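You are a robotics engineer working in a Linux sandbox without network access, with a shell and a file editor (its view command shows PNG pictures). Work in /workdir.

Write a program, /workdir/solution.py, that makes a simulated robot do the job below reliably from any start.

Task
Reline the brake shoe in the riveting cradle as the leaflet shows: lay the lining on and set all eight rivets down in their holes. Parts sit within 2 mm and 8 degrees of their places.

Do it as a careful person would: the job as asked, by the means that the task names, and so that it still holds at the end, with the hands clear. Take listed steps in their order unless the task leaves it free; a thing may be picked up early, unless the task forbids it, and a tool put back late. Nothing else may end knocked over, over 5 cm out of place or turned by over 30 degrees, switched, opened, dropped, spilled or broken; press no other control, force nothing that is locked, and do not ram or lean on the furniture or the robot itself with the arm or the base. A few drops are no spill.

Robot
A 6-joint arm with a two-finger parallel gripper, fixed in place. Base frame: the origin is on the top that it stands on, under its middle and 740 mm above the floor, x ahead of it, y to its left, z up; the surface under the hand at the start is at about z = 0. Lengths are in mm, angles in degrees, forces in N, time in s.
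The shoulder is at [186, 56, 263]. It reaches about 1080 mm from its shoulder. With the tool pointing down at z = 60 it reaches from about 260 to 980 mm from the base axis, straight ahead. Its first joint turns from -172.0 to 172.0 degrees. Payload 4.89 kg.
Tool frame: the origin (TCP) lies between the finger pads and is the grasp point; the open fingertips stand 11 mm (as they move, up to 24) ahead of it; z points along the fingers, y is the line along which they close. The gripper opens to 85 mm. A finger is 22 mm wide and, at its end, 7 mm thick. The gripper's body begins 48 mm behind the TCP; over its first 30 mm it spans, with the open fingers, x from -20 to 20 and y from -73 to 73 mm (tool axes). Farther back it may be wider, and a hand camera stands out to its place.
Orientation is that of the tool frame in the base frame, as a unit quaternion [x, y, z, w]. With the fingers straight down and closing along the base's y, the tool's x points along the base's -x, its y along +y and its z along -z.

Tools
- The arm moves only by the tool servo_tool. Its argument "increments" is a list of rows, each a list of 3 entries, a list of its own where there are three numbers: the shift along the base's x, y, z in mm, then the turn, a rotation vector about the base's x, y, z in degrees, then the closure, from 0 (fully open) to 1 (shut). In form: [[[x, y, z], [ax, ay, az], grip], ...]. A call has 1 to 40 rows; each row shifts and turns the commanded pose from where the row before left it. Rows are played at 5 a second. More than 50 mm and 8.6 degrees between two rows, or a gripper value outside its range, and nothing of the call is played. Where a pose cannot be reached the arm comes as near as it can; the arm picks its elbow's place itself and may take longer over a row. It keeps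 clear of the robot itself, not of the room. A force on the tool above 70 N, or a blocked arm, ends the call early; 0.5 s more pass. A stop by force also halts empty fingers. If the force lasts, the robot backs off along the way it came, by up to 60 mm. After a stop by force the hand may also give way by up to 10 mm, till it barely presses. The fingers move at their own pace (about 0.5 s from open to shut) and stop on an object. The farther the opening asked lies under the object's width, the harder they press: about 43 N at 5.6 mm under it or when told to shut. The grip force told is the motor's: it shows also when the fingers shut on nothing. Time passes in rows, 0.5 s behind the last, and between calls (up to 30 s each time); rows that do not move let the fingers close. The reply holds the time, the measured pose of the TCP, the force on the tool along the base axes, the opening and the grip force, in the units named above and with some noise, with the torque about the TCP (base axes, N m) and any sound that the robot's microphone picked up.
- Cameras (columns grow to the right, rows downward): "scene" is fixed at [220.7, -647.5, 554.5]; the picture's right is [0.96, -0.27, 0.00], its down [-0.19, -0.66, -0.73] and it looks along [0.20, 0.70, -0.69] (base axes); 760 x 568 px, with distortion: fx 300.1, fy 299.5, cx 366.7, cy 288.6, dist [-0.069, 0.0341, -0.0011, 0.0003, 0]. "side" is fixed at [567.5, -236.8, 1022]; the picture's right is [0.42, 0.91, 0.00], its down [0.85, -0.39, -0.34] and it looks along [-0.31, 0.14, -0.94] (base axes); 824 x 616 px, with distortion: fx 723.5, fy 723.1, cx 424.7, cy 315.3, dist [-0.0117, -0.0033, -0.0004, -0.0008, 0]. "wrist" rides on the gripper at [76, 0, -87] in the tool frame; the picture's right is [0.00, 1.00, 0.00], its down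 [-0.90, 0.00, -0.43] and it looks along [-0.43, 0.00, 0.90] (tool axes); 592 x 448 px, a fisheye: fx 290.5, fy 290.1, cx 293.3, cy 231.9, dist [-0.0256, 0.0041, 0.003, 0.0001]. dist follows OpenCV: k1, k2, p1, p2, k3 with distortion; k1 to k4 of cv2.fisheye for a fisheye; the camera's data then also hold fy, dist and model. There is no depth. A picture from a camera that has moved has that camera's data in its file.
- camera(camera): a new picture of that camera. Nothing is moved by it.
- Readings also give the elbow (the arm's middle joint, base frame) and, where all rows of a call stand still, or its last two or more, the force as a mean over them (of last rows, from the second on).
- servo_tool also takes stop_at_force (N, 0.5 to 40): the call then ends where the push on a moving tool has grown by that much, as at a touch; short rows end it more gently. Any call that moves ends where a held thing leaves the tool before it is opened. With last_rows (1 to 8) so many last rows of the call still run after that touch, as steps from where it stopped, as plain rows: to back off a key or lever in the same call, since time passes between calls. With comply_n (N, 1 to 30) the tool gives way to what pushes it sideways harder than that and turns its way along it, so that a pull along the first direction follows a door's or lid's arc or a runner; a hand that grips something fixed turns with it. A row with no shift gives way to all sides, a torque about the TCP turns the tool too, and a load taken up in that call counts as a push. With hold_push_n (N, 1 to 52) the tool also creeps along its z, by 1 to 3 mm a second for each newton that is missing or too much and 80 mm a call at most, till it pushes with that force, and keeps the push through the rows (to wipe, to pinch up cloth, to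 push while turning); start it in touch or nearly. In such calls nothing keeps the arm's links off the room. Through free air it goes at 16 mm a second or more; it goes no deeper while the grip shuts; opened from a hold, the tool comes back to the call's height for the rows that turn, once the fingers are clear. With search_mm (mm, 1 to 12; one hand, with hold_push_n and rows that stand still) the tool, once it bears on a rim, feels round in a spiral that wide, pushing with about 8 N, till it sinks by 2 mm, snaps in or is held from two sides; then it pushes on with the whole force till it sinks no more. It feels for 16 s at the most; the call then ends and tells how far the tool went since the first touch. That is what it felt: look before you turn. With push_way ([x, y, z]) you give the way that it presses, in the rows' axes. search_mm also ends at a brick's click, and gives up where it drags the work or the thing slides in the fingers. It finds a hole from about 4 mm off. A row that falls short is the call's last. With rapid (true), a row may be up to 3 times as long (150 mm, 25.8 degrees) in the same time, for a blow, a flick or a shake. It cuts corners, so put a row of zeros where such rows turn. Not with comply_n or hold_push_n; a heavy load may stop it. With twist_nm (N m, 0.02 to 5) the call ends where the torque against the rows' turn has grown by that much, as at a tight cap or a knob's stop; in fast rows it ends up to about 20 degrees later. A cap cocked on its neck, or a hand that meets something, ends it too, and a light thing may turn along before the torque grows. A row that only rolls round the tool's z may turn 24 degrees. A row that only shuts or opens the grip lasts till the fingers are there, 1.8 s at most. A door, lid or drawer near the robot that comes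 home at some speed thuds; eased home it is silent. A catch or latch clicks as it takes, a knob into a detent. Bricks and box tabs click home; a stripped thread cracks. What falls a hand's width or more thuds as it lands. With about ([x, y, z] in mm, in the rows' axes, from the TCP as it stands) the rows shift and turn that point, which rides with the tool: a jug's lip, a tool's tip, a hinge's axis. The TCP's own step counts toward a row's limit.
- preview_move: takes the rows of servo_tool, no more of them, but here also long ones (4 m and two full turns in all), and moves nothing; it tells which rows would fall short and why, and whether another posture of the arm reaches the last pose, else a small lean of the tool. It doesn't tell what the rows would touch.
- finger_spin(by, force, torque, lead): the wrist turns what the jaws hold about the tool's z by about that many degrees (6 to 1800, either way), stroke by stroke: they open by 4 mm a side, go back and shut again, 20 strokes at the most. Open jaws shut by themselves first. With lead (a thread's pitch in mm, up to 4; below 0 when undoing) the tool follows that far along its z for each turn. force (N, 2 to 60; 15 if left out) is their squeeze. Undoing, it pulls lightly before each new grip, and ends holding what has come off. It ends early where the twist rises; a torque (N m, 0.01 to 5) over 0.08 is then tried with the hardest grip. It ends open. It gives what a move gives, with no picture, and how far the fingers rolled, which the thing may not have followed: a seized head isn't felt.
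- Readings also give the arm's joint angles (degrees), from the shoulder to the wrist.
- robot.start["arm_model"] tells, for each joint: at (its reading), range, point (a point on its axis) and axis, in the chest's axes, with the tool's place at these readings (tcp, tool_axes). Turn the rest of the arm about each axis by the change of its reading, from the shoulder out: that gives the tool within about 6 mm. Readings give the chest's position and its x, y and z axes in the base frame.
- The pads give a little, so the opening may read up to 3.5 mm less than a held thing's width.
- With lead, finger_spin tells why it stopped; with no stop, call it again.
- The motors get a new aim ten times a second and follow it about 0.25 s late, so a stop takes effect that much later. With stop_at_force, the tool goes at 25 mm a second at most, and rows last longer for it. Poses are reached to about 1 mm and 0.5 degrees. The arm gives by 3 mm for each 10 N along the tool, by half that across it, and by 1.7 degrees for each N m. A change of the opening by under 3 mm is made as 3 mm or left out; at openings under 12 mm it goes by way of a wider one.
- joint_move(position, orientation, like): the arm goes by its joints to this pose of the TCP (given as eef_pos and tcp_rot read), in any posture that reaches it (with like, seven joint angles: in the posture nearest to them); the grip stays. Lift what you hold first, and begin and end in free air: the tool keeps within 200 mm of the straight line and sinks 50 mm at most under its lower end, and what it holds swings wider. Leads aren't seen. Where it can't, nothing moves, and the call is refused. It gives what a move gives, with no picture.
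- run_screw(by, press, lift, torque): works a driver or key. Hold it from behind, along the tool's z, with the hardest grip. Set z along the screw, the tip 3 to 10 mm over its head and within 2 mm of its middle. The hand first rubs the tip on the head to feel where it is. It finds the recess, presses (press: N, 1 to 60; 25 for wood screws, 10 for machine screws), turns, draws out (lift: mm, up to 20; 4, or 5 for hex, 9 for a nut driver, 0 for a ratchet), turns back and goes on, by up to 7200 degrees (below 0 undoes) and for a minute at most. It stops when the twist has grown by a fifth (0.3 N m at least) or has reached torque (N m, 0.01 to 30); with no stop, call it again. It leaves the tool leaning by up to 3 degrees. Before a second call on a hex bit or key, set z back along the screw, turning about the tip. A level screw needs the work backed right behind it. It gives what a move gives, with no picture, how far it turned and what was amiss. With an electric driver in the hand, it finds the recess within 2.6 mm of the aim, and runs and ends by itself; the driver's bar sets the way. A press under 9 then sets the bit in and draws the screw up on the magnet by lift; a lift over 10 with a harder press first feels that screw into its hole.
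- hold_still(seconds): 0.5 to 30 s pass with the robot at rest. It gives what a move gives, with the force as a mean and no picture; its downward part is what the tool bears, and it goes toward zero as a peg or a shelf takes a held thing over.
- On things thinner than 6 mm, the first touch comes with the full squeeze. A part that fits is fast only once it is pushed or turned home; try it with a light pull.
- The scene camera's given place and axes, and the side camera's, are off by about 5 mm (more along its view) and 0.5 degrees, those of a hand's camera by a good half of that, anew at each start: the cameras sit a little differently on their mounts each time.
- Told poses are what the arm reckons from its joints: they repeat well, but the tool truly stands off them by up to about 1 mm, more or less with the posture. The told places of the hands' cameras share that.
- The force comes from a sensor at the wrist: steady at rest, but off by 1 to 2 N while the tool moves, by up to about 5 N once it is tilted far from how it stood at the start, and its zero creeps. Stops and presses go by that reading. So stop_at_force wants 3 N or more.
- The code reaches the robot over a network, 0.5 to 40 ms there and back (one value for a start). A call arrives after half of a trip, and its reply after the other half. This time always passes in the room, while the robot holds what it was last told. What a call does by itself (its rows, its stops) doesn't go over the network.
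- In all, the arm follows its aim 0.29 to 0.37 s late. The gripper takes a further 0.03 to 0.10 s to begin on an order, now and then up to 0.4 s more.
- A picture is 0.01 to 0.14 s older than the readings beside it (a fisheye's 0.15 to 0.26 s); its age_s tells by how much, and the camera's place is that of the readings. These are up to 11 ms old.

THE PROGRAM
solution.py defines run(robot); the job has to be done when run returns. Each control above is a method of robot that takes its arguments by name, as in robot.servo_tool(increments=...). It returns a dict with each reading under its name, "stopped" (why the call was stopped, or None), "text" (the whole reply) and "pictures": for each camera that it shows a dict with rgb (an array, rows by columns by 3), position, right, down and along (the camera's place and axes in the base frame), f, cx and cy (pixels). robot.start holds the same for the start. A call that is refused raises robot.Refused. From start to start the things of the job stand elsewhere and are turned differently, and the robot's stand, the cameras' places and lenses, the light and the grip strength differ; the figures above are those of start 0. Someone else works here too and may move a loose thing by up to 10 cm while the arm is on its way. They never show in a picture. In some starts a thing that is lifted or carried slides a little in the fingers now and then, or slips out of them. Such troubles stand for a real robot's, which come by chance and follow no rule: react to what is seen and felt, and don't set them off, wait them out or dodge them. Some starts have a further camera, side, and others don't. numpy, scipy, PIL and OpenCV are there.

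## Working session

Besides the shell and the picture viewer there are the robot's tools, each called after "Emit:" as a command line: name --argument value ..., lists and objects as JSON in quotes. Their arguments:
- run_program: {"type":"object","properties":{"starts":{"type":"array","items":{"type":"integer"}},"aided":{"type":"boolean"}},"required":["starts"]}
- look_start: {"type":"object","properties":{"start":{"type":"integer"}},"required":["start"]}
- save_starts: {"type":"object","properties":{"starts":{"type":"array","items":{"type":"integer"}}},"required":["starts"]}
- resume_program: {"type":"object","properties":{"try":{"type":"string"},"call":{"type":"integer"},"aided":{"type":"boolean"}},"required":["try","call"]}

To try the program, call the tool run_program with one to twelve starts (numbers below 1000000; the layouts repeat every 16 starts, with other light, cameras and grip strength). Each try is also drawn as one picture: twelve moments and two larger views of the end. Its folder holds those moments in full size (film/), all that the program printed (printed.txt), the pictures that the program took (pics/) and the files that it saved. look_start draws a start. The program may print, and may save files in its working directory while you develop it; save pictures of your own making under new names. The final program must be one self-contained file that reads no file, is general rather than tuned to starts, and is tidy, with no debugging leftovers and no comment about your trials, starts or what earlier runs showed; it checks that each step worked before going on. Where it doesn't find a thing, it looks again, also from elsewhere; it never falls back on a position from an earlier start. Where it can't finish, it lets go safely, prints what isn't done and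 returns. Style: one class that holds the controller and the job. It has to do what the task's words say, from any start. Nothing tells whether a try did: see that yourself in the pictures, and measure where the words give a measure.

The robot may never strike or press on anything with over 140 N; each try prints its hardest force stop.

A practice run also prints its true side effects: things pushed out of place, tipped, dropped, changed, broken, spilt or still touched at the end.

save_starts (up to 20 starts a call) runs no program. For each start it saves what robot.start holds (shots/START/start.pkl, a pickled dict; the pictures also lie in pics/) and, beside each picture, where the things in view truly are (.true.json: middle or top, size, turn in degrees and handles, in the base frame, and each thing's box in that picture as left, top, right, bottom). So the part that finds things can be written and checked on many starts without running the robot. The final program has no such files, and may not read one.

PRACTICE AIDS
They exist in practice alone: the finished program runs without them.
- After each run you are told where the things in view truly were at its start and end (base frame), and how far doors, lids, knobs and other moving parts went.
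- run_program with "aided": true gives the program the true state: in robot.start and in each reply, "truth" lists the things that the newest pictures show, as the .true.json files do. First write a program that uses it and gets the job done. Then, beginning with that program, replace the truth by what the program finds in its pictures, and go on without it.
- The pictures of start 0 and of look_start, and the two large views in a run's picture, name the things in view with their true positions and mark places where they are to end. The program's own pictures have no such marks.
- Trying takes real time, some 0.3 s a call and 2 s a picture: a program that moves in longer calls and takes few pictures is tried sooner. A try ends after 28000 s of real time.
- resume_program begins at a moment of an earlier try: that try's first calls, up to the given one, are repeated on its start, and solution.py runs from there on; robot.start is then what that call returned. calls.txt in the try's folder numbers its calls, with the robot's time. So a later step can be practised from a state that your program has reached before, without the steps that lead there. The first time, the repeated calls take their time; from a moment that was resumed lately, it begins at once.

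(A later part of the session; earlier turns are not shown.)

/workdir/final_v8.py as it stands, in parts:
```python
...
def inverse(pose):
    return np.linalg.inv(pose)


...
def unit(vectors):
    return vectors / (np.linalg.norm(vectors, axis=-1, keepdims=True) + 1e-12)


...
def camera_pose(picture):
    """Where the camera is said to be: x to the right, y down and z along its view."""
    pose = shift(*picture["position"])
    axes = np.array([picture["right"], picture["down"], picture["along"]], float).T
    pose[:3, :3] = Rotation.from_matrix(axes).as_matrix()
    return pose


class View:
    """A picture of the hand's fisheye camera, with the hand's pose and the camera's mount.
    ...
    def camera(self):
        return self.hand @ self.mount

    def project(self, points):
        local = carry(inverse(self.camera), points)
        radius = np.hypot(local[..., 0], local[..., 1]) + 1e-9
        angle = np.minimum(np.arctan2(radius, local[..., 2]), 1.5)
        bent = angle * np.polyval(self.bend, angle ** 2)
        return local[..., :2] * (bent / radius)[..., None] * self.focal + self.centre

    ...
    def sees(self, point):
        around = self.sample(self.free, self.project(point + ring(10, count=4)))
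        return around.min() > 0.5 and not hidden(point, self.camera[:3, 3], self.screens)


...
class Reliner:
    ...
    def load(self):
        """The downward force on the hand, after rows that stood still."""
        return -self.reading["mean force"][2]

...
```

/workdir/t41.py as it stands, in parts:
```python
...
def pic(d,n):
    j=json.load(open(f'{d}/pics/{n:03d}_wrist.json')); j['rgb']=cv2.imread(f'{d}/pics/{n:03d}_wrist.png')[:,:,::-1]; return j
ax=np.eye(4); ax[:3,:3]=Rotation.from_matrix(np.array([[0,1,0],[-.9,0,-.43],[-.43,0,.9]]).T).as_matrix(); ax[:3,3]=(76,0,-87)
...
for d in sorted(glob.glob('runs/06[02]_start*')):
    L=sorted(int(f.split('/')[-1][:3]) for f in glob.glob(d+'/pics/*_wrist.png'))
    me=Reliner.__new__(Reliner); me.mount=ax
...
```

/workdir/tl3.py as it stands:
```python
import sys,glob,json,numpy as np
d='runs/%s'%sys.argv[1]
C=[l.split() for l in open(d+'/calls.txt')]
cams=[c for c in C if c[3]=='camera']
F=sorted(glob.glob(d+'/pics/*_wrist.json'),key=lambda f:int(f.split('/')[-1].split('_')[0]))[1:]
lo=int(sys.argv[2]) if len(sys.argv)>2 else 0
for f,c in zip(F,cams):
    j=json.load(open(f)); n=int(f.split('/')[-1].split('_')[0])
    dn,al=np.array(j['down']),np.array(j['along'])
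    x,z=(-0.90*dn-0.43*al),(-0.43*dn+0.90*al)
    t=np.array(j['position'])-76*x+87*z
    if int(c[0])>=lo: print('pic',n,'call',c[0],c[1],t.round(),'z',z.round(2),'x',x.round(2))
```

Emit:
run_program --starts '[164,165,166,167,168,169,170,171,172,173,174,175]'

```text
start 164: the program ran to its end; ended at 422 s after 251 calls; force stops 0; side effects: none; picture: runs/063_start164/film.png
truly, at the start (base frame, mm): new brake lining middle [288.0, 291.0, 32.0], turned -91.0 degrees; brass rivet middle [263.0, -330.0, 22.0], turned 175.0 degrees; brass rivet middle [399.0, -258.0, 22.0], turned 79.0 degrees; brass rivet middle [183.0, -297.0, 10.0], turned 118.0 degrees; brass rivet middle [342.0, -212.0, 22.0], turned -93.0 degrees; brass rivet middle [190.0, -222.0, 10.0], turned -162.0 degrees; brass rivet middle [340.0, -258.0, 22.0], turned -93.0 degrees; brass rivet middle [292.0, -378.0, 10.0], turned -53.0 degrees; brass rivet middle [414.0, -350.0, 6.0], turned 8.0 degrees; rivet board middle [336.0, -235.0, 10.0], turned -93.0 degrees; relining leaflet middle [562.0, 49.0, 133.0], turned -88.0 degrees; riveting cradle middle [310.0, 25.0, 49.0], turned -90.0 degrees
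truly, at the end (base frame, mm): new brake lining middle [310.0, 25.0, 89.0], turned -90.0 degrees; brass rivet middle [294.0, -49.0, 76.0], turned 169.0 degrees; brass rivet middle [326.0, 0.0, 92.0], turned 109.0 degrees; brass rivet middle [325.0, 99.0, 76.0], turned 174.0 degrees; brass rivet middle [326.0, 51.0, 92.0], turned -85.0 degrees; brass rivet middle [294.0, 99.0, 76.0], turned -9.0 degrees; brass rivet middle [294.0, 0.0, 92.0], turned -57.0 degrees; brass rivet middle [294.0, 51.0, 92.0], turned -58.0 degrees; brass rivet middle [326.0, -49.0, 76.0], turned -12.0 degrees; riveting cradle middle [310.0, 25.0, 49.0], turned -90.0 degrees; relining leaflet middle [562.0, 49.0, 133.0], turned -88.0 degrees; rivet board middle [336.0, -235.0, 10.0], turned -93.0 degrees; lining board middle [307.0, 290.0, 6.0], turned -91.0 degrees

start 165: the program ran to its end; ended at 360 s after 231 calls; force stops 0; side effects: none; picture: runs/063_start165/film.png
truly, at the start (base frame, mm): new brake lining middle [294.0, 209.0, 32.0], turned -91.0 degrees; brass rivet middle [212.0, -205.0, 10.0], turned -178.0 degrees; brass rivet middle [403.0, -9.0, 10.0], turned 104.0 degrees; brass rivet middle [238.0, -446.0, 6.0], turned 68.0 degrees; brass rivet middle [320.0, -312.0, 22.0], turned -90.0 degrees; brass rivet middle [286.0, -293.0, 22.0], turned 132.0 degrees; brass rivet middle [320.0, -358.0, 22.0], turned -90.0 degrees; brass rivet middle [179.0, -419.0, 10.0], turned 23.0 degrees; brass rivet middle [347.0, -442.0, 10.0], turned 125.0 degrees; relining leaflet middle [575.0, -107.0, 133.0], turned -91.0 degrees; rivet board middle [315.0, -335.0, 10.0], turned -90.0 degrees; riveting cradle middle [310.0, -75.0, 49.0], turned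 -90.0 degrees
truly, at the end (base frame, mm): new brake lining middle [309.0, -75.0, 89.0], turned -90.0 degrees; brass rivet middle [294.0, -100.0, 92.0], turned -178.0 degrees; brass rivet middle [325.0, -49.0, 92.0], turned 82.0 degrees; brass rivet middle [325.0, -149.0, 77.0], turned 59.0 degrees; brass rivet middle [294.0, -1.0, 76.0], turned -31.0 degrees; brass rivet middle [326.0, -100.0, 92.0], turned 168.0 degrees; brass rivet middle [325.0, -1.0, 76.0], turned -53.0 degrees; brass rivet middle [294.0, -149.0, 77.0], turned 102.0 degrees; brass rivet middle [294.0, -49.0, 92.0], turned 125.0 degrees; riveting cradle middle [310.0, -75.0, 49.0], turned -90.0 degrees; rivet board middle [315.0, -335.0, 10.0], turned -90.0 degrees; relining leaflet middle [575.0, -107.0, 133.0], turned -91.0 degrees; lining board middle [314.0, 209.0, 6.0], turned -91.0 degrees

start 166: the program ran to its end; ended at 300 s after 194 calls; force stops 0; side effects: none; picture: runs/063_start166/film.png
truly, at the start (base frame, mm): new brake lining middle [299.0, 197.0, 32.0], turned -90.0 degrees; brass rivet middle [224.0, -109.0, 10.0], turned 146.0 degrees; brass rivet middle [406.0, -443.0, 10.0], turned -170.0 degrees; brass rivet middle [210.0, -212.0, 10.0], turned 100.0 degrees; brass rivet middle [320.0, -312.0, 22.0], turned -90.0 degrees; brass rivet middle [304.0, -230.0, 10.0], turned -151.0 degrees; brass rivet middle [320.0, -358.0, 22.0], turned -90.0 degrees; brass rivet middle [303.0, -430.0, 22.0], turned -108.0 degrees; brass rivet middle [404.0, -158.0, 10.0], turned 146.0 degrees; rivet board middle [315.0, -335.0, 10.0], turned -90.0 degrees; riveting cradle middle [310.0, -75.0, 49.0], turned -90.0 degrees
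truly, at the end (base frame, mm): new brake lining middle [309.0, -75.0, 89.0], turned -90.0 degrees; brass rivet middle [325.0, -49.0, 92.0], turned 146.0 degrees; brass rivet middle [325.0, -149.0, 76.0], turned 149.0 degrees; brass rivet middle [294.0, -1.0, 76.0], turned 150.0 degrees; brass rivet middle [326.0, -1.0, 76.0], turned -53.0 degrees; brass rivet middle [325.0, -101.0, 92.0], turned -140.0 degrees; brass rivet middle [294.0, -149.0, 76.0], turned -46.0 degrees; brass rivet middle [294.0, -49.0, 92.0], turned -60.0 degrees; brass rivet middle [294.0, -101.0, 92.0], turned 124.0 degrees; riveting cradle middle [310.0, -75.0, 49.0], turned -90.0 degrees; rivet board middle [315.0, -335.0, 10.0], turned -90.0 degrees; relining leaflet middle [569.0, -42.0, 133.0], turned -93.0 degrees; lining board middle [319.0, 197.0, 6.0], turned -90.0 degrees

start 167: the program ran to its end; ended at 644 s after 392 calls; force stops 0; side effects: none; picture: runs/063_start167/film.png
truly, at the start (base frame, mm): new brake lining middle [295.0, 285.0, 32.0], turned -90.0 degrees; brass rivet middle [272.0, -127.0, 10.0], turned 100.0 degrees; brass rivet middle [400.0, -289.0, 22.0], turned 125.0 degrees; brass rivet middle [225.0, -319.0, 22.0], turned 106.0 degrees; brass rivet middle [320.0, -212.0, 22.0], turned -90.0 degrees; brass rivet middle [192.0, -290.0, 10.0], turned 15.0 degrees; brass rivet middle [320.0, -258.0, 22.0], turned -90.0 degrees; brass rivet middle [217.0, -216.0, 22.0], turned -145.0 degrees; brass rivet middle [394.0, -18.0, 10.0], turned 151.0 degrees; relining leaflet middle [557.0, 12.0, 133.0], turned -84.0 degrees; lining board middle [315.0, 285.0, 6.0], turned -90.0 degrees; riveting cradle middle [310.0, 25.0,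 49.0], turned -90.0 degrees
truly, at the end (base frame, mm): new brake lining middle [311.0, 25.0, 89.0], turned -90.0 degrees; brass rivet middle [294.0, 99.0, 76.0], turned 60.0 degrees; brass rivet middle [326.0, 99.0, 76.0], turned -127.0 degrees; brass rivet middle [326.0, -49.0, 76.0], turned -107.0 degrees; brass rivet middle [326.0, 51.0, 92.0], turned -56.0 degrees; brass rivet middle [295.0, -49.0, 76.0], turned 10.0 degrees; brass rivet middle [326.0, -1.0, 92.0], turned -56.0 degrees; brass rivet middle [295.0, -1.0, 92.0], turned -147.0 degrees; brass rivet middle [294.0, 51.0, 92.0], turned 147.0 degrees; riveting cradle middle [310.0, 25.0, 49.0], turned -90.0 degrees; relining leaflet middle [557.0, 12.0, 133.0], turned -84.0 degrees; rivet board middle [315.0, -235.0, 10.0], turned -90.0 degrees; lining board middle [315.0, 285.0, 6.0], turned -90.0 degrees

start 168: the program ran to its end; ended at 1097 s after 761 calls; force stops 0; side effects: none; picture: runs/063_start168/film.png
truly, at the start (base frame, mm): new brake lining middle [300.0, 189.0, 32.0], turned -95.0 degrees; brass rivet middle [202.0, -404.0, 6.0], turned -90.0 degrees; brass rivet middle [341.0, -240.0, 22.0], turned 78.0 degrees; brass rivet middle [239.0, -457.0, 10.0], turned -71.0 degrees; brass rivet middle [320.0, -312.0, 22.0], turned -90.0 degrees; brass rivet middle [192.0, -454.0, 10.0], turned -143.0 degrees; brass rivet middle [320.0, -358.0, 22.0], turned -90.0 degrees; brass rivet middle [299.0, -466.0, 10.0], turned 95.0 degrees; brass rivet middle [391.0, -229.0, 10.0], turned 128.0 degrees; relining leaflet middle [563.0, -41.0, 133.0], turned -93.0 degrees; riveting cradle middle [310.0, -75.0, 49.0], turned -90.0 degrees; rivet board middle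 [315.0, -335.0, 10.0], turned -90.0 degrees
truly, at the end (base frame, mm): new brake lining middle [309.0, -74.0, 89.0], turned -90.0 degrees; brass rivet middle [294.0, -1.0, 76.0], turned -149.0 degrees; brass rivet middle [325.0, -49.0, 92.0], turned 78.0 degrees; brass rivet middle [325.0, -1.0, 76.0], turned -73.0 degrees; brass rivet middle [294.0, -100.0, 92.0], turned -87.0 degrees; brass rivet middle [294.0, -149.0, 77.0], turned -150.0 degrees; brass rivet middle [325.0, -100.0, 92.0], turned -90.0 degrees; brass rivet middle [294.0, -49.0, 92.0], turned 124.0 degrees; brass rivet middle [-26.0, -382.0, 6.0], turned 87.0 degrees; beige shorts middle [178.0, 529.0, 36.0], its own corners (two of the hem, then the upper outer ends) [[128.0, 541.0, 1.0], [133.0, 424.0, 1.0], [244.0, 411.0, 4.0], [266.0, 560.0, 2.0]], the middle of its top edge [198.0, 454.0, 1.0], 17% lying open; lining board middle [320.0, 187.0, 6.0], turned -95.0 degrees
Stopped: no further rivet is found.
Not done: 1 of the eight rivets are not set.

start 169: the program ran to its end; ended at 489 s after 301 calls; force stops 0; side effects: none; picture: runs/063_start169/film.png
truly, at the start (base frame, mm): new brake lining middle [291.0, 202.0, 32.0], turned -90.0 degrees; brass rivet middle [205.0, -391.0, 6.0], turned 109.0 degrees; brass rivet middle [379.0, -256.0, 22.0], turned 47.0 degrees; brass rivet middle [296.0, -412.0, 22.0], turned 161.0 degrees; brass rivet middle [313.0, -319.0, 22.0], turned -81.0 degrees; brass rivet middle [215.0, -199.0, 10.0], turned 29.0 degrees; brass rivet middle [321.0, -364.0, 22.0], turned -81.0 degrees; brass rivet middle [211.0, -89.0, 10.0], turned -59.0 degrees; brass rivet middle [402.0, -333.0, 22.0], turned -132.0 degrees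; relining leaflet middle [556.0, -38.0, 133.0], turned -93.0 degrees; riveting cradle middle [310.0, -75.0, 49.0], turned -90.0 degrees
truly, at the end (base frame, mm): new brake lining middle [310.0, -75.0, 89.0], turned -90.0 degrees; brass rivet middle [326.0, -149.0, 77.0], turned -127.0 degrees; brass rivet middle [294.0, -149.0, 77.0], turned 150.0 degrees; brass rivet middle [294.0, -49.0, 92.0], turned 163.0 degrees; brass rivet middle [326.0, -100.0, 92.0], turned -79.0 degrees; brass rivet middle [294.0, -100.0, 92.0], turned 34.0 degrees; brass rivet middle [326.0, -1.0, 76.0], turned -11.0 degrees; brass rivet middle [326.0, -49.0, 92.0], turned -13.0 degrees; brass rivet middle [294.0, -1.0, 76.0], turned -65.0 degrees; riveting cradle middle [310.0, -75.0, 49.0], turned -90.0 degrees; relining leaflet middle [556.0, -38.0, 133.0], turned -93.0 degrees; rivet board middle [312.0, -342.0, 10.0], turned -81.0 degrees; lining board middle [311.0, 202.0, 6.0], turned -90.0 degrees

start 170: the program ran to its end; ended at 349 s after 224 calls; force stops 0; side effects: none; picture: runs/063_start170/film.png
truly, at the start (base frame, mm): new brake lining middle [299.0, 195.0, 32.0], turned -99.0 degrees; brass rivet middle [304.0, -232.0, 10.0], turned -24.0 degrees; brass rivet middle [412.0, -146.0, 10.0], turned -179.0 degrees; brass rivet middle [202.0, -478.0, 10.0], turned 174.0 degrees; brass rivet middle [340.0, -317.0, 22.0], turned -87.0 degrees; brass rivet middle [180.0, -394.0, 10.0], turned -39.0 degrees; brass rivet middle [342.0, -363.0, 22.0], turned -87.0 degrees; brass rivet middle [232.0, -179.0, 10.0], turned -124.0 degrees; brass rivet middle [373.0, -444.0, 10.0], turned -180.0 degrees; rivet board middle [336.0, -340.0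, 10.0], turned -87.0 degrees; relining leaflet middle [572.0, -101.0, 133.0], turned -90.0 degrees
truly, at the end (base frame, mm): new brake lining middle [310.0, -75.0, 89.0], turned -90.0 degrees; brass rivet middle [326.0, -101.0, 92.0], turned -31.0 degrees; brass rivet middle [295.0, -101.0, 92.0], turned 147.0 degrees; brass rivet middle [326.0, -149.0, 76.0], turned -33.0 degrees; brass rivet middle [294.0, -1.0, 77.0], turned -53.0 degrees; brass rivet middle [295.0, -149.0, 76.0], turned 30.0 degrees; brass rivet middle [326.0, -1.0, 77.0], turned -27.0 degrees; brass rivet middle [326.0, -50.0, 92.0], turned -99.0 degrees; brass rivet middle [295.0, -50.0, 92.0], turned -177.0 degrees; riveting cradle middle [310.0, -75.0, 49.0], turned -90.0 degrees; relining leaflet middle [572.0, -101.0, 133.0], turned -90.0 degrees; rivet board middle [336.0, -340.0, 10.0], turned -87.0 degrees; lining board middle [319.0, 192.0, 6.0], turned -99.0 degrees

start 171: the program ran to its end; ended at 301 s after 193 calls; force stops 0; side effects: none; picture: runs/063_start171/film.png
truly, at the start (base frame, mm): new brake lining middle [53.0, 356.0, 32.0], turned -45.0 degrees; brass rivet middle [195.0, 109.0, 10.0], turned 122.0 degrees; brass rivet middle [576.0, -66.0, 10.0], turned 143.0 degrees; brass rivet middle [532.0, -102.0, 22.0], turned -16.0 degrees; brass rivet middle [474.0, 15.0, 22.0], turned -41.0 degrees; brass rivet middle [433.0, -72.0, 22.0], turned -133.0 degrees; brass rivet middle [508.0, -16.0, 22.0], turned -41.0 degrees; brass rivet middle [460.0, -124.0, 10.0], turned -52.0 degrees; brass rivet middle [505.0, 111.0, 22.0], turned -52.0 degrees; relining leaflet middle [435.0, 384.0, 133.0], turned -45.0 degrees; riveting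 cradle middle [272.0, 166.0, 49.0], turned -45.0 degrees; rivet board middle [488.0, -4.0, 10.0], turned -41.0 degrees
truly, at the end (base frame, mm): new brake lining middle [272.0, 166.0, 89.0], turned -45.0 degrees; brass rivet middle [265.0, 195.0, 92.0], turned -159.0 degrees; brass rivet middle [335.0, 125.0, 76.0], turned -147.0 degrees; brass rivet middle [243.0, 173.0, 92.0], turned -10.0 degrees; brass rivet middle [301.0, 159.0, 92.0], turned -33.0 degrees; brass rivet middle [209.0, 207.0, 76.0], turned -32.0 degrees; brass rivet middle [231.0, 230.0, 76.0], turned 59.0 degrees; brass rivet middle [313.0, 103.0, 76.0], turned -8.0 degrees; brass rivet middle [279.0, 137.0, 92.0], turned -33.0 degrees; riveting cradle middle [272.0, 166.0, 49.0], turned -45.0 degrees; relining leaflet middle [435.0, 384.0, 133.0], turned -45.0 degrees; rivet board middle [488.0, -4.0, 10.0], turned -41.0 degrees; lining board middle [67.0, 371.0, 6.0], turned -45.0 degrees

start 172: the program ran to its end; ended at 329 s after 199 calls; force stops 0; side effects: none; picture: runs/063_start172/film.png
truly, at the start (base frame, mm): new brake lining middle [295.0, 185.0, 32.0], turned -90.0 degrees; brass rivet middle [179.0, -344.0, 10.0], turned 88.0 degrees; brass rivet middle [391.0, -350.0, 22.0], turned 92.0 degrees; brass rivet middle [198.0, -278.0, 10.0], turned -95.0 degrees; brass rivet middle [353.0, -327.0, 22.0], turned -89.0 degrees; brass rivet middle [197.0, -477.0, 10.0], turned -114.0 degrees; brass rivet middle [354.0, -373.0, 22.0], turned -89.0 degrees; brass rivet middle [265.0, -277.0, 22.0], turned -92.0 degrees; brass rivet middle [429.0, -300.0, 22.0], turned -13.0 degrees; rivet board middle [348.0, -350.0, 10.0], turned -89.0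 degrees; relining leaflet middle [582.0, -84.0, 133.0], turned -90.0 degrees
truly, at the end (base frame, mm): new brake lining middle [309.0, -75.0, 89.0], turned -90.0 degrees; brass rivet middle [326.0, -1.0, 76.0], turned 174.0 degrees; brass rivet middle [294.0, -1.0, 76.0], turned 172.0 degrees; brass rivet middle [294.0, -101.0, 92.0], turned -97.0 degrees; brass rivet middle [325.0, -149.0, 76.0], turned -78.0 degrees; brass rivet middle [294.0, -50.0, 92.0], turned -58.0 degrees; brass rivet middle [294.0, -149.0, 76.0], turned -44.0 degrees; brass rivet middle [325.0, -50.0, 92.0], turned -57.0 degrees; brass rivet middle [325.0, -101.0, 92.0], turned -33.0 degrees; riveting cradle middle [310.0, -75.0, 49.0], turned -90.0 degrees; relining leaflet middle [582.0, -84.0, 133.0], turned -90.0 degrees; rivet board middle [348.0, -349.0, 10.0], turned -89.0 degrees; lining board middle [315.0, 185.0, 6.0], turned -90.0 degrees

start 173: the program ran to its end; ended at 307 s after 194 calls; force stops 0; side effects: none; picture: runs/063_start173/film.png
truly, at the start (base frame, mm): new brake lining middle [289.0, 286.0, 32.0], turned -88.0 degrees; brass rivet middle [233.0, -239.0, 22.0], turned -115.0 degrees; brass rivet middle [399.0, -71.0, 10.0], turned 23.0 degrees; brass rivet middle [189.0, -294.0, 10.0], turned -157.0 degrees; brass rivet middle [320.0, -212.0, 22.0], turned -90.0 degrees; brass rivet middle [225.0, -106.0, 10.0], turned 38.0 degrees; brass rivet middle [320.0, -258.0, 22.0], turned -90.0 degrees; brass rivet middle [213.0, -33.0, 10.0], turned -143.0 degrees; brass rivet middle [357.0, -378.0, 10.0], turned 98.0 degrees; relining leaflet middle [575.0, 21.0, 133.0], turned -91.0 degrees; rivet board middle [315.0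, -235.0, 10.0], turned -90.0 degrees; riveting cradle middle [310.0, 25.0, 49.0], turned -90.0 degrees
truly, at the end (base frame, mm): new brake lining middle [310.0, 26.0, 89.0], turned -90.0 degrees; brass rivet middle [326.0, 99.0, 76.0], turned -53.0 degrees; brass rivet middle [295.0, 0.0, 92.0], turned -12.0 degrees; brass rivet middle [326.0, -49.0, 77.0], turned -149.0 degrees; brass rivet middle [294.0, 99.0, 76.0], turned 88.0 degrees; brass rivet middle [326.0, 0.0, 92.0], turned 34.0 degrees; brass rivet middle [294.0, -49.0, 77.0], turned -89.0 degrees; brass rivet middle [326.0, 51.0, 92.0], turned 156.0 degrees; brass rivet middle [294.0, 51.0, 92.0], turned 172.0 degrees; riveting cradle middle [310.0, 25.0, 49.0], turned -90.0 degrees; rivet board middle [315.0, -235.0, 10.0], turned -90.0 degrees; relining leaflet middle [575.0, 21.0, 133.0], turned -91.0 degrees; lining board middle [309.0, 287.0, 6.0], turned -88.0 degrees

start 174: the program ran to its end; ended at 457 s after 284 calls; force stops 0; side effects: none; picture: runs/063_start174/film.png
truly, at the start (base frame, mm): new brake lining middle [305.0, 297.0, 32.0], turned -93.0 degrees; brass rivet middle [227.0, -44.0, 10.0], turned -122.0 degrees; brass rivet middle [399.0, -30.0, 10.0], turned -152.0 degrees; brass rivet middle [266.0, -126.0, 10.0], turned 65.0 degrees; brass rivet middle [331.0, -224.0, 22.0], turned -99.0 degrees; brass rivet middle [213.0, -327.0, 22.0], turned -169.0 degrees; brass rivet middle [324.0, -270.0, 22.0], turned -99.0 degrees; brass rivet middle [254.0, -217.0, 22.0], turned 172.0 degrees; brass rivet middle [360.0, -274.0, 22.0], turned -25.0 degrees; relining leaflet middle [569.0, 39.0, 133.0], turned -93.0 degrees; rivet board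 middle [322.0, -246.0, 10.0], turned -99.0 degrees
truly, at the end (base frame, mm): new brake lining middle [310.0, 25.0, 89.0], turned -90.0 degrees; brass rivet middle [294.0, 50.0, 92.0], turned -26.0 degrees; brass rivet middle [326.0, 50.0, 92.0], turned -151.0 degrees; brass rivet middle [294.0, -1.0, 92.0], turned 58.0 degrees; brass rivet middle [294.0, 99.0, 77.0], turned 21.0 degrees; brass rivet middle [326.0, -49.0, 76.0], turned -27.0 degrees; brass rivet middle [326.0, 99.0, 77.0], turned 10.0 degrees; brass rivet middle [326.0, 0.0, 92.0], turned 169.0 degrees; brass rivet middle [294.0, -49.0, 76.0], turned 7.0 degrees; riveting cradle middle [310.0, 25.0, 49.0], turned -90.0 degrees; relining leaflet middle [569.0, 39.0, 133.0], turned -93.0 degrees; rivet board middle [322.0, -246.0, 10.0], turned -99.0 degrees; lining board middle [325.0, 296.0, 6.0], turned -93.0 degrees

start 175: the program ran to its end; ended at 558 s after 324 calls; force stops 0; side effects: none; picture: runs/063_start175/film.png
truly, at the start (base frame, mm): new brake lining middle [291.0, 215.0, 32.0], turned -94.0 degrees; brass rivet middle [219.0, -109.0, 10.0], turned 0.0 degrees; brass rivet middle [416.0, -166.0, 10.0], turned -67.0 degrees; brass rivet middle [221.0, -339.0, 22.0], turned 175.0 degrees; brass rivet middle [320.0, -312.0, 22.0], turned -90.0 degrees; brass rivet middle [220.0, -425.0, 22.0], turned 171.0 degrees; brass rivet middle [320.0, -358.0, 22.0], turned -90.0 degrees; brass rivet middle [217.0, -462.0, 10.0], turned 46.0 degrees; brass rivet middle [356.0, -224.0, 10.0], turned 10.0 degrees; relining leaflet middle [548.0, -82.0, 133.0], turned -89.0 degrees; riveting cradle middle [310.0, -75.0, 49.0], turned -90.0 degrees;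 lining board middle [311.0, 213.0, 6.0], turned -94.0 degrees
truly, at the end (base frame, mm): new brake lining middle [310.0, -75.0, 89.0], turned -90.0 degrees; brass rivet middle [325.0, -101.0, 92.0], turned -1.0 degrees; brass rivet middle [294.0, -1.0, 76.0], turned -77.0 degrees; brass rivet middle [294.0, -101.0, 92.0], turned -147.0 degrees; brass rivet middle [326.0, -49.0, 92.0], turned -37.0 degrees; brass rivet middle [294.0, -149.0, 76.0], turned -153.0 degrees; brass rivet middle [325.0, -149.0, 76.0], turned -102.0 degrees; brass rivet middle [326.0, -1.0, 76.0], turned 103.0 degrees; brass rivet middle [294.0, -49.0, 92.0], turned 11.0 degrees; riveting cradle middle [310.0, -75.0, 49.0], turned -90.0 degrees; relining leaflet middle [548.0, -82.0, 133.0], turned -89.0 degrees; rivet board middle [315.0, -335.0, 10.0], turned -90.0 degrees; lining board middle [311.0, 213.0, 6.0], turned -94.0 degrees
```

```bash
cd /workdir; python3 tl2.py 063; python3 tl3.py 063_start168 | cut -c1-110 | sed -n 16,200p | awk '{print $2,$4,$5,$6,$7,$8,$9}' | paste - - - | column -t | head -70; grep -n "SEARCH_PLACES" -A3 parts/a_head.py
```

```text
start164 56  pick117(k=6,z195) pick261(k=1,z83)
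start165 49  pick214(k=6,z134) set223(k=17)
start166 42 
start167 82  pick82(k=6,z125) pick104(k=5,z81) pick113(k=5,z125) set208(k=17) set238(k=12) pick332(k=7,z125) pick385(k=10,z124) set415(k=12)
start168 220  pick123(k=6,z131) pick176(k=5,z81) pick184(k=1,z82) pick187(k=5,z130) pick230(k=6,z135)
start169 66  set232(k=17) pick283(k=5,z124)
start170 46  set217(k=17)
start171 42 
start172 42 
start173 43 
start174 57  set91(k=20) set155(k=10) pick223(k=1,z124) set244(k=10) set284(k=10)
start175 71  pick82(k=6,z200) pick121(k=7,z124) pick177(k=6,z199) pick216(k=7,z125) pick262(k=5,z81) pick270(k=5,z124) pick319(k=10,z126)
46:SEARCH_PLACES = [(60, 0), (-60, 0), *product((240, 400, 80, -80, -240, -400), (-105, 75))]
47-BEST_SIGHT = np.array([-0.2, 0.0, 0.98])
48-
49-# The handling.bash: column: command not found
```

View /workdir/runs/063_start168/film.png

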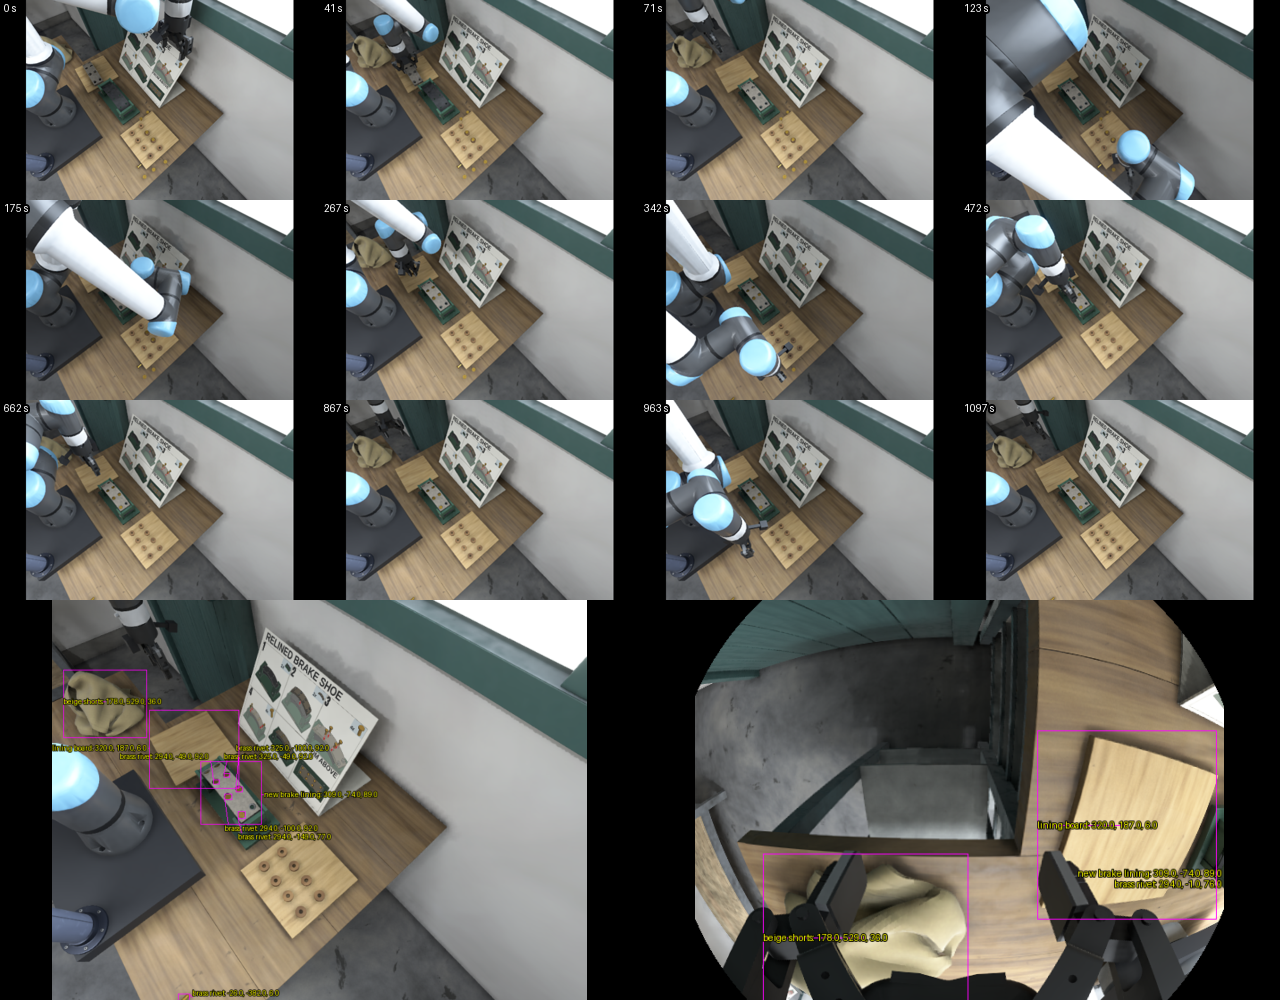

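```bash
cd /workdir; python3 tl3.py 063_start168 | sed -n 17,75p | cut -c1-75; cat > t42.py <<'E'
import sys,glob,json,cv2,numpy as np
exec(open('final_v8.py').read())
def pic(d,n):
    j=json.load(open(f'{d}/pics/{n:03d}_wrist.json')); j['rgb']=cv2.imread(f'{d}/pics/{n:03d}_wrist.png')[:,:,::-1]; return j
ax=np.eye(4); ax[:3,:3]=Rotation.from_matrix(np.array([[0,1,0],[-.9,0,-.43],[-.43,0,.9]]).T).as_matrix(); ax[:3,3]=(76,0,-87)
d='runs/063_start168'; L=sorted(int(f.split('/')[-1][:3]) for f in glob.glob(d+'/pics/*_wrist.png'))
P=np.array([-26,-382,6.]); out=[]
for n in L[16:]:
    p=pic(d,n); v=View(p,camera_pose(p)@inverse(ax),ax,85,[])
    if v.sees(P):
        way=v.camera[:3,3]-P; out.append((np.linalg.norm(way)/unit(way)[2]**2,n,v.project(P),np.linalg.norm(way)))
out.sort(key=lambda r:r[0]); ims=[]
for r in out[:8]:
    print(r); im=np.ascontiguousarray(pic(d,r[1])['rgb'][:,:,::-1]); cv2.circle(im,tuple(int(x) for x in r[2]),16,(0,0,255),1); cv2.putText(im,str(r[1]),(5,20),0,.7,(0,255,0),2); ims.append(cv2.resize(im,None,fx=.75,fy=.75))
cv2.imwrite('v/a.png',np.vstack([np.hstack(ims[:4]),np.hstack(ims[4:8])])); print(len(out))
E
python3 t42.py
```

```text
pic 82 call 68 114.8 [ 298. -466.   96.] z [-0. -0. -1.] x [ 0.86 -0.5   0.
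pic 91 call 75 126.8 [294. -38. 159.] z [ 0.   -0.16 -0.99] x [1. 0. 0.]
pic 99 call 82 136.6 [295. -38. 164.] z [-0.05 -0.16 -0.98] x [ 1.    0.   
pic 103 call 85 141.1 [ 339. -240.  108.] z [-0.  0. -1.] x [ 0.77 -0.64 -0
pic 111 call 92 152.4 [325. -38. 160.] z [-0.01 -0.15 -0.99] x [ 0.77 -0.63
pic 119 call 99 162.2 [326. -38. 164.] z [-0.02 -0.12 -0.99] x [ 0.77 -0.64
pic 123 call 102 166.3 [ 388. -229.   95.] z [-0.    0.01 -1.  ] x [ 0.18 -
pic 132 call 110 178.4 [ 368. -240.  131.] z [-0.  0. -1.] x [ 0.77 -0.64 -
pic 135 call 113 182.4 [ 376. -255.  123.] z [ 0.1   0.18 -0.98] x [-0.48 -
pic 139 call 116 185.2 [ 389. -205.  131.] z [ 0.    0.01 -1.  ] x [-0.93 -
pic 142 call 119 189.4 [ 318. -311.  108.] z [ 0.  0. -1.] x [-1.   -0.01 -
pic 150 call 126 200.2 [ 292. -109.  159.] z [ 0.    0.16 -0.99] x [-1.   -
pic 156 call 131 207.4 [ 291. -111.  163.] z [ 0.03  0.16 -0.98] x [-1.    
pic 159 call 134 211.1 [ 318. -357.  108.] z [ 0.  0. -1.] x [-1.   -0.01 -
pic 167 call 141 221.9 [ 324. -109.  160.] z [-0.    0.16 -0.98] x [-1. -0.
pic 172 call 146 229.2 [ 323. -111.  163.] z [ 0.02  0.18 -0.98] x [-1.    
pic 176 call 149 255.0 [ 426. -189.   82.] z [ 0.01  0.   -1.  ] x [-0.93  
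pic 184 call 156 267.4 [293. 131.  81.] z [ 0.  0. -1.] x [-0.61 -0.79 -0.0
pic 187 call 159 269.7 [294. 133.  82.] z [-0.06 -0.08 -0.99] x [-0.61 -0.7
pic 194 call 166 279.5 [298. 147. 130.] z [ 0.01  0.   -1.  ] x [-0.49 -0.8
pic 198 call 169 283.8 [295. 173. 130.] z [-0. -0. -1.] x [ 0.94 -0.34 -0. 
pic 201 call 172 286.3 [310. 120. 123.] z [-0.11  0.19 -0.97] x [ 0.49 -0.8
pic 204 call 175 294.4 [294. 151.  95.] z [ 0.   -0.01 -1.  ] x [-0.39  0.9
pic 212 call 182 306.6 [292.  11. 139.] z [-0.    0.76 -0.64] x [-0.    0.6
pic 220 call 189 323.1 [ 300. -269.  130.] z [ 0. -0. -1.] x [-1.  0. -0.]
pic 223 call 192 327.4 [ 321. -254.  130.] z [-0. -0. -1.] x [ 0.18 -0.98  
pic 226 call 195 330.0 [ 284. -293.  122.] z [ 0.1   0.18 -0.98] x [-0.49 -
pic 230 call 198 342.4 [ 185. -405.   83.] z [-0.  0. -1.] x [0.99 0.07 0. 
pic 239 call 206 361.9 [306.  15. 135.] z [-0.69  0.51 -0.51] x [ 0.15 -0.5
pic 244 call 211 369.0 [306.  16. 139.] z [-0.7   0.52 -0.49] x [ 0.13 -0.5
pic 247 call 214 372.5 [283.  79. 193.] z [ 0.01  0.   -1.  ] x [ 0.17 -0.9
pic 250 call 217 378.6 [ 237. -457.   96.] z [ 0.  0. -1.] x [-0.17 -0.98 -
pic 258 call 224 392.3 [324.  30. 138.] z [-0.   -0.46 -0.89] x [-0.42 -0.8
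pic 265 call 231 402.2 [323.  30. 141.] z [-0.   -0.43 -0.9 ] x [-0.42 -0.8
pic 269 call 234 408.8 [ 189. -454.   96.] z [-0. -0. -1.] x [-1. -0.  0.]
pic 276 call 241 419.9 [ 293. -177.  137.] z [-0.01  0.45 -0.89] x [-1.   -
pic 282 call 246 427.2 [ 292. -180.  140.] z [ 0.02  0.46 -0.88] x [-1.    
pic 285 call 249 430.2 [ 461. -244.  130.] z [-0. -0. -1.] x [-1. -0.  0.]
pic 288 call 252 433.4 [ 445. -269.  122.] z [ 0.1   0.18 -0.98] x [-0.49 -
pic 294 call 257 447.8 [ 437. -253.  130.] z [-0. -0. -1.] x [ 0.76 -0.64 -
pic 299 call 262 464.0 [403. 248. 208.] z [-0.01 -0.   -1.  ] x [-1.   -0. 
pic 302 call 265 466.7 [274. 108. 208.] z [-0.01 -0.   -1.  ] x [-1.   -0. 
pic 305 call 268 469.2 [404. -12. 208.] z [-0.01 -0.   -1.  ] x [-1.   -0. 
pic 309 call 271 471.7 [ 274. -131.  208.] z [-0.01 -0.   -1.  ] x [-1.   -
pic 312 call 274 474.2 [ 404. -241.  208.] z [-0.01 -0.   -1.  ] x [-1.   -
pic 315 call 277 476.5 [ 273. -341.  208.] z [-0.01 -0.   -1.  ] x [-1.   -
pic 318 call 280 478.8 [ 404. -441.  208.] z [-0.01 -0.   -1.  ] x [-1.   -
pic 321 call 283 485.7 [ 333. -122.  205.] z [ 0. -0. -1.] x [ 0.17 -0.98  
pic 324 call 286 488.4 [ 295. -161.  197.] z [ 0.1   0.18 -0.98] x [-0.49 -
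pic 327 call 289 491.1 [ 308. -111.  205.] z [-0.  0. -1.] x [-0.94 -0.34  
pic 330 call 292 494.4 [311. -13. 205.] z [-0. -0. -1.] x [-0.5  -0.86  0. 
pic 334 call 295 498.2 [323.  36. 204.] z [ 0.   -0.01 -1.  ] x [ 0.76 -0.6
pic 337 call 298 500.4 [325. -38. 197.] z [-0.1   0.18 -0.98] x [ 0.49 -0.8
pic 340 call 301 508.6 [ 224. -326.  130.] z [-0.    0.01 -1.  ] x [0.17 0.
pic 343 call 304 513.5 [ 182. -326.  130.] z [ 0.  0. -1.] x [ 0.77 -0.64  
pic 346 call 307 516.0 [ 232. -312.  122.] z [-0.21  0.   -0.98] x [ 0.98  
pic 349 call 310 521.5 [ 307. -312.  142.] z [ 0.  0. -1.] x [ 1. -0.  0.]
pic 352 call 313 524.1 [ 375. -358.  122.] z [-0.16  0.13 -0.98] x [ 0.75 -
pic 356 call 316 526.7 [ 413. -312.  122.] z [-0.21  0.01 -0.98] x [ 0.98  
(np.float64(516.0063893735346), 545, array([122.8359822 , 236.50870098]), np.float64(284.27586953521046))
(np.float64(888.2263460393416), 723, array([109.26250794, 292.78225043]), np.float64(341.1231595772999))
(np.float64(909.8302107325362), 521, array([481.48975402, 293.6205256 ]), np.float64(343.2157339050761))
(np.float64(1062.7115801173543), 340, array([ 87.63085515, 290.23410015]), np.float64(361.5676147002107))
(np.float64(1201.228579178656), 542, array([ 94.15887346, 266.68286808]), np.float64(346.00562134161925))
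(np.float64(1271.9165877567975), 250, array([558.26834115, 249.29120881]), np.float64(340.7887615517859))
(np.float64(1333.8940525553799), 570, array([ 36.42978728, 218.40352546]), np.float64(358.3012977927933))
(np.float64(1799.0447339735813), 729, array([285.01633014, 356.31241085]), np.float64(396.4407017449142))
18
```

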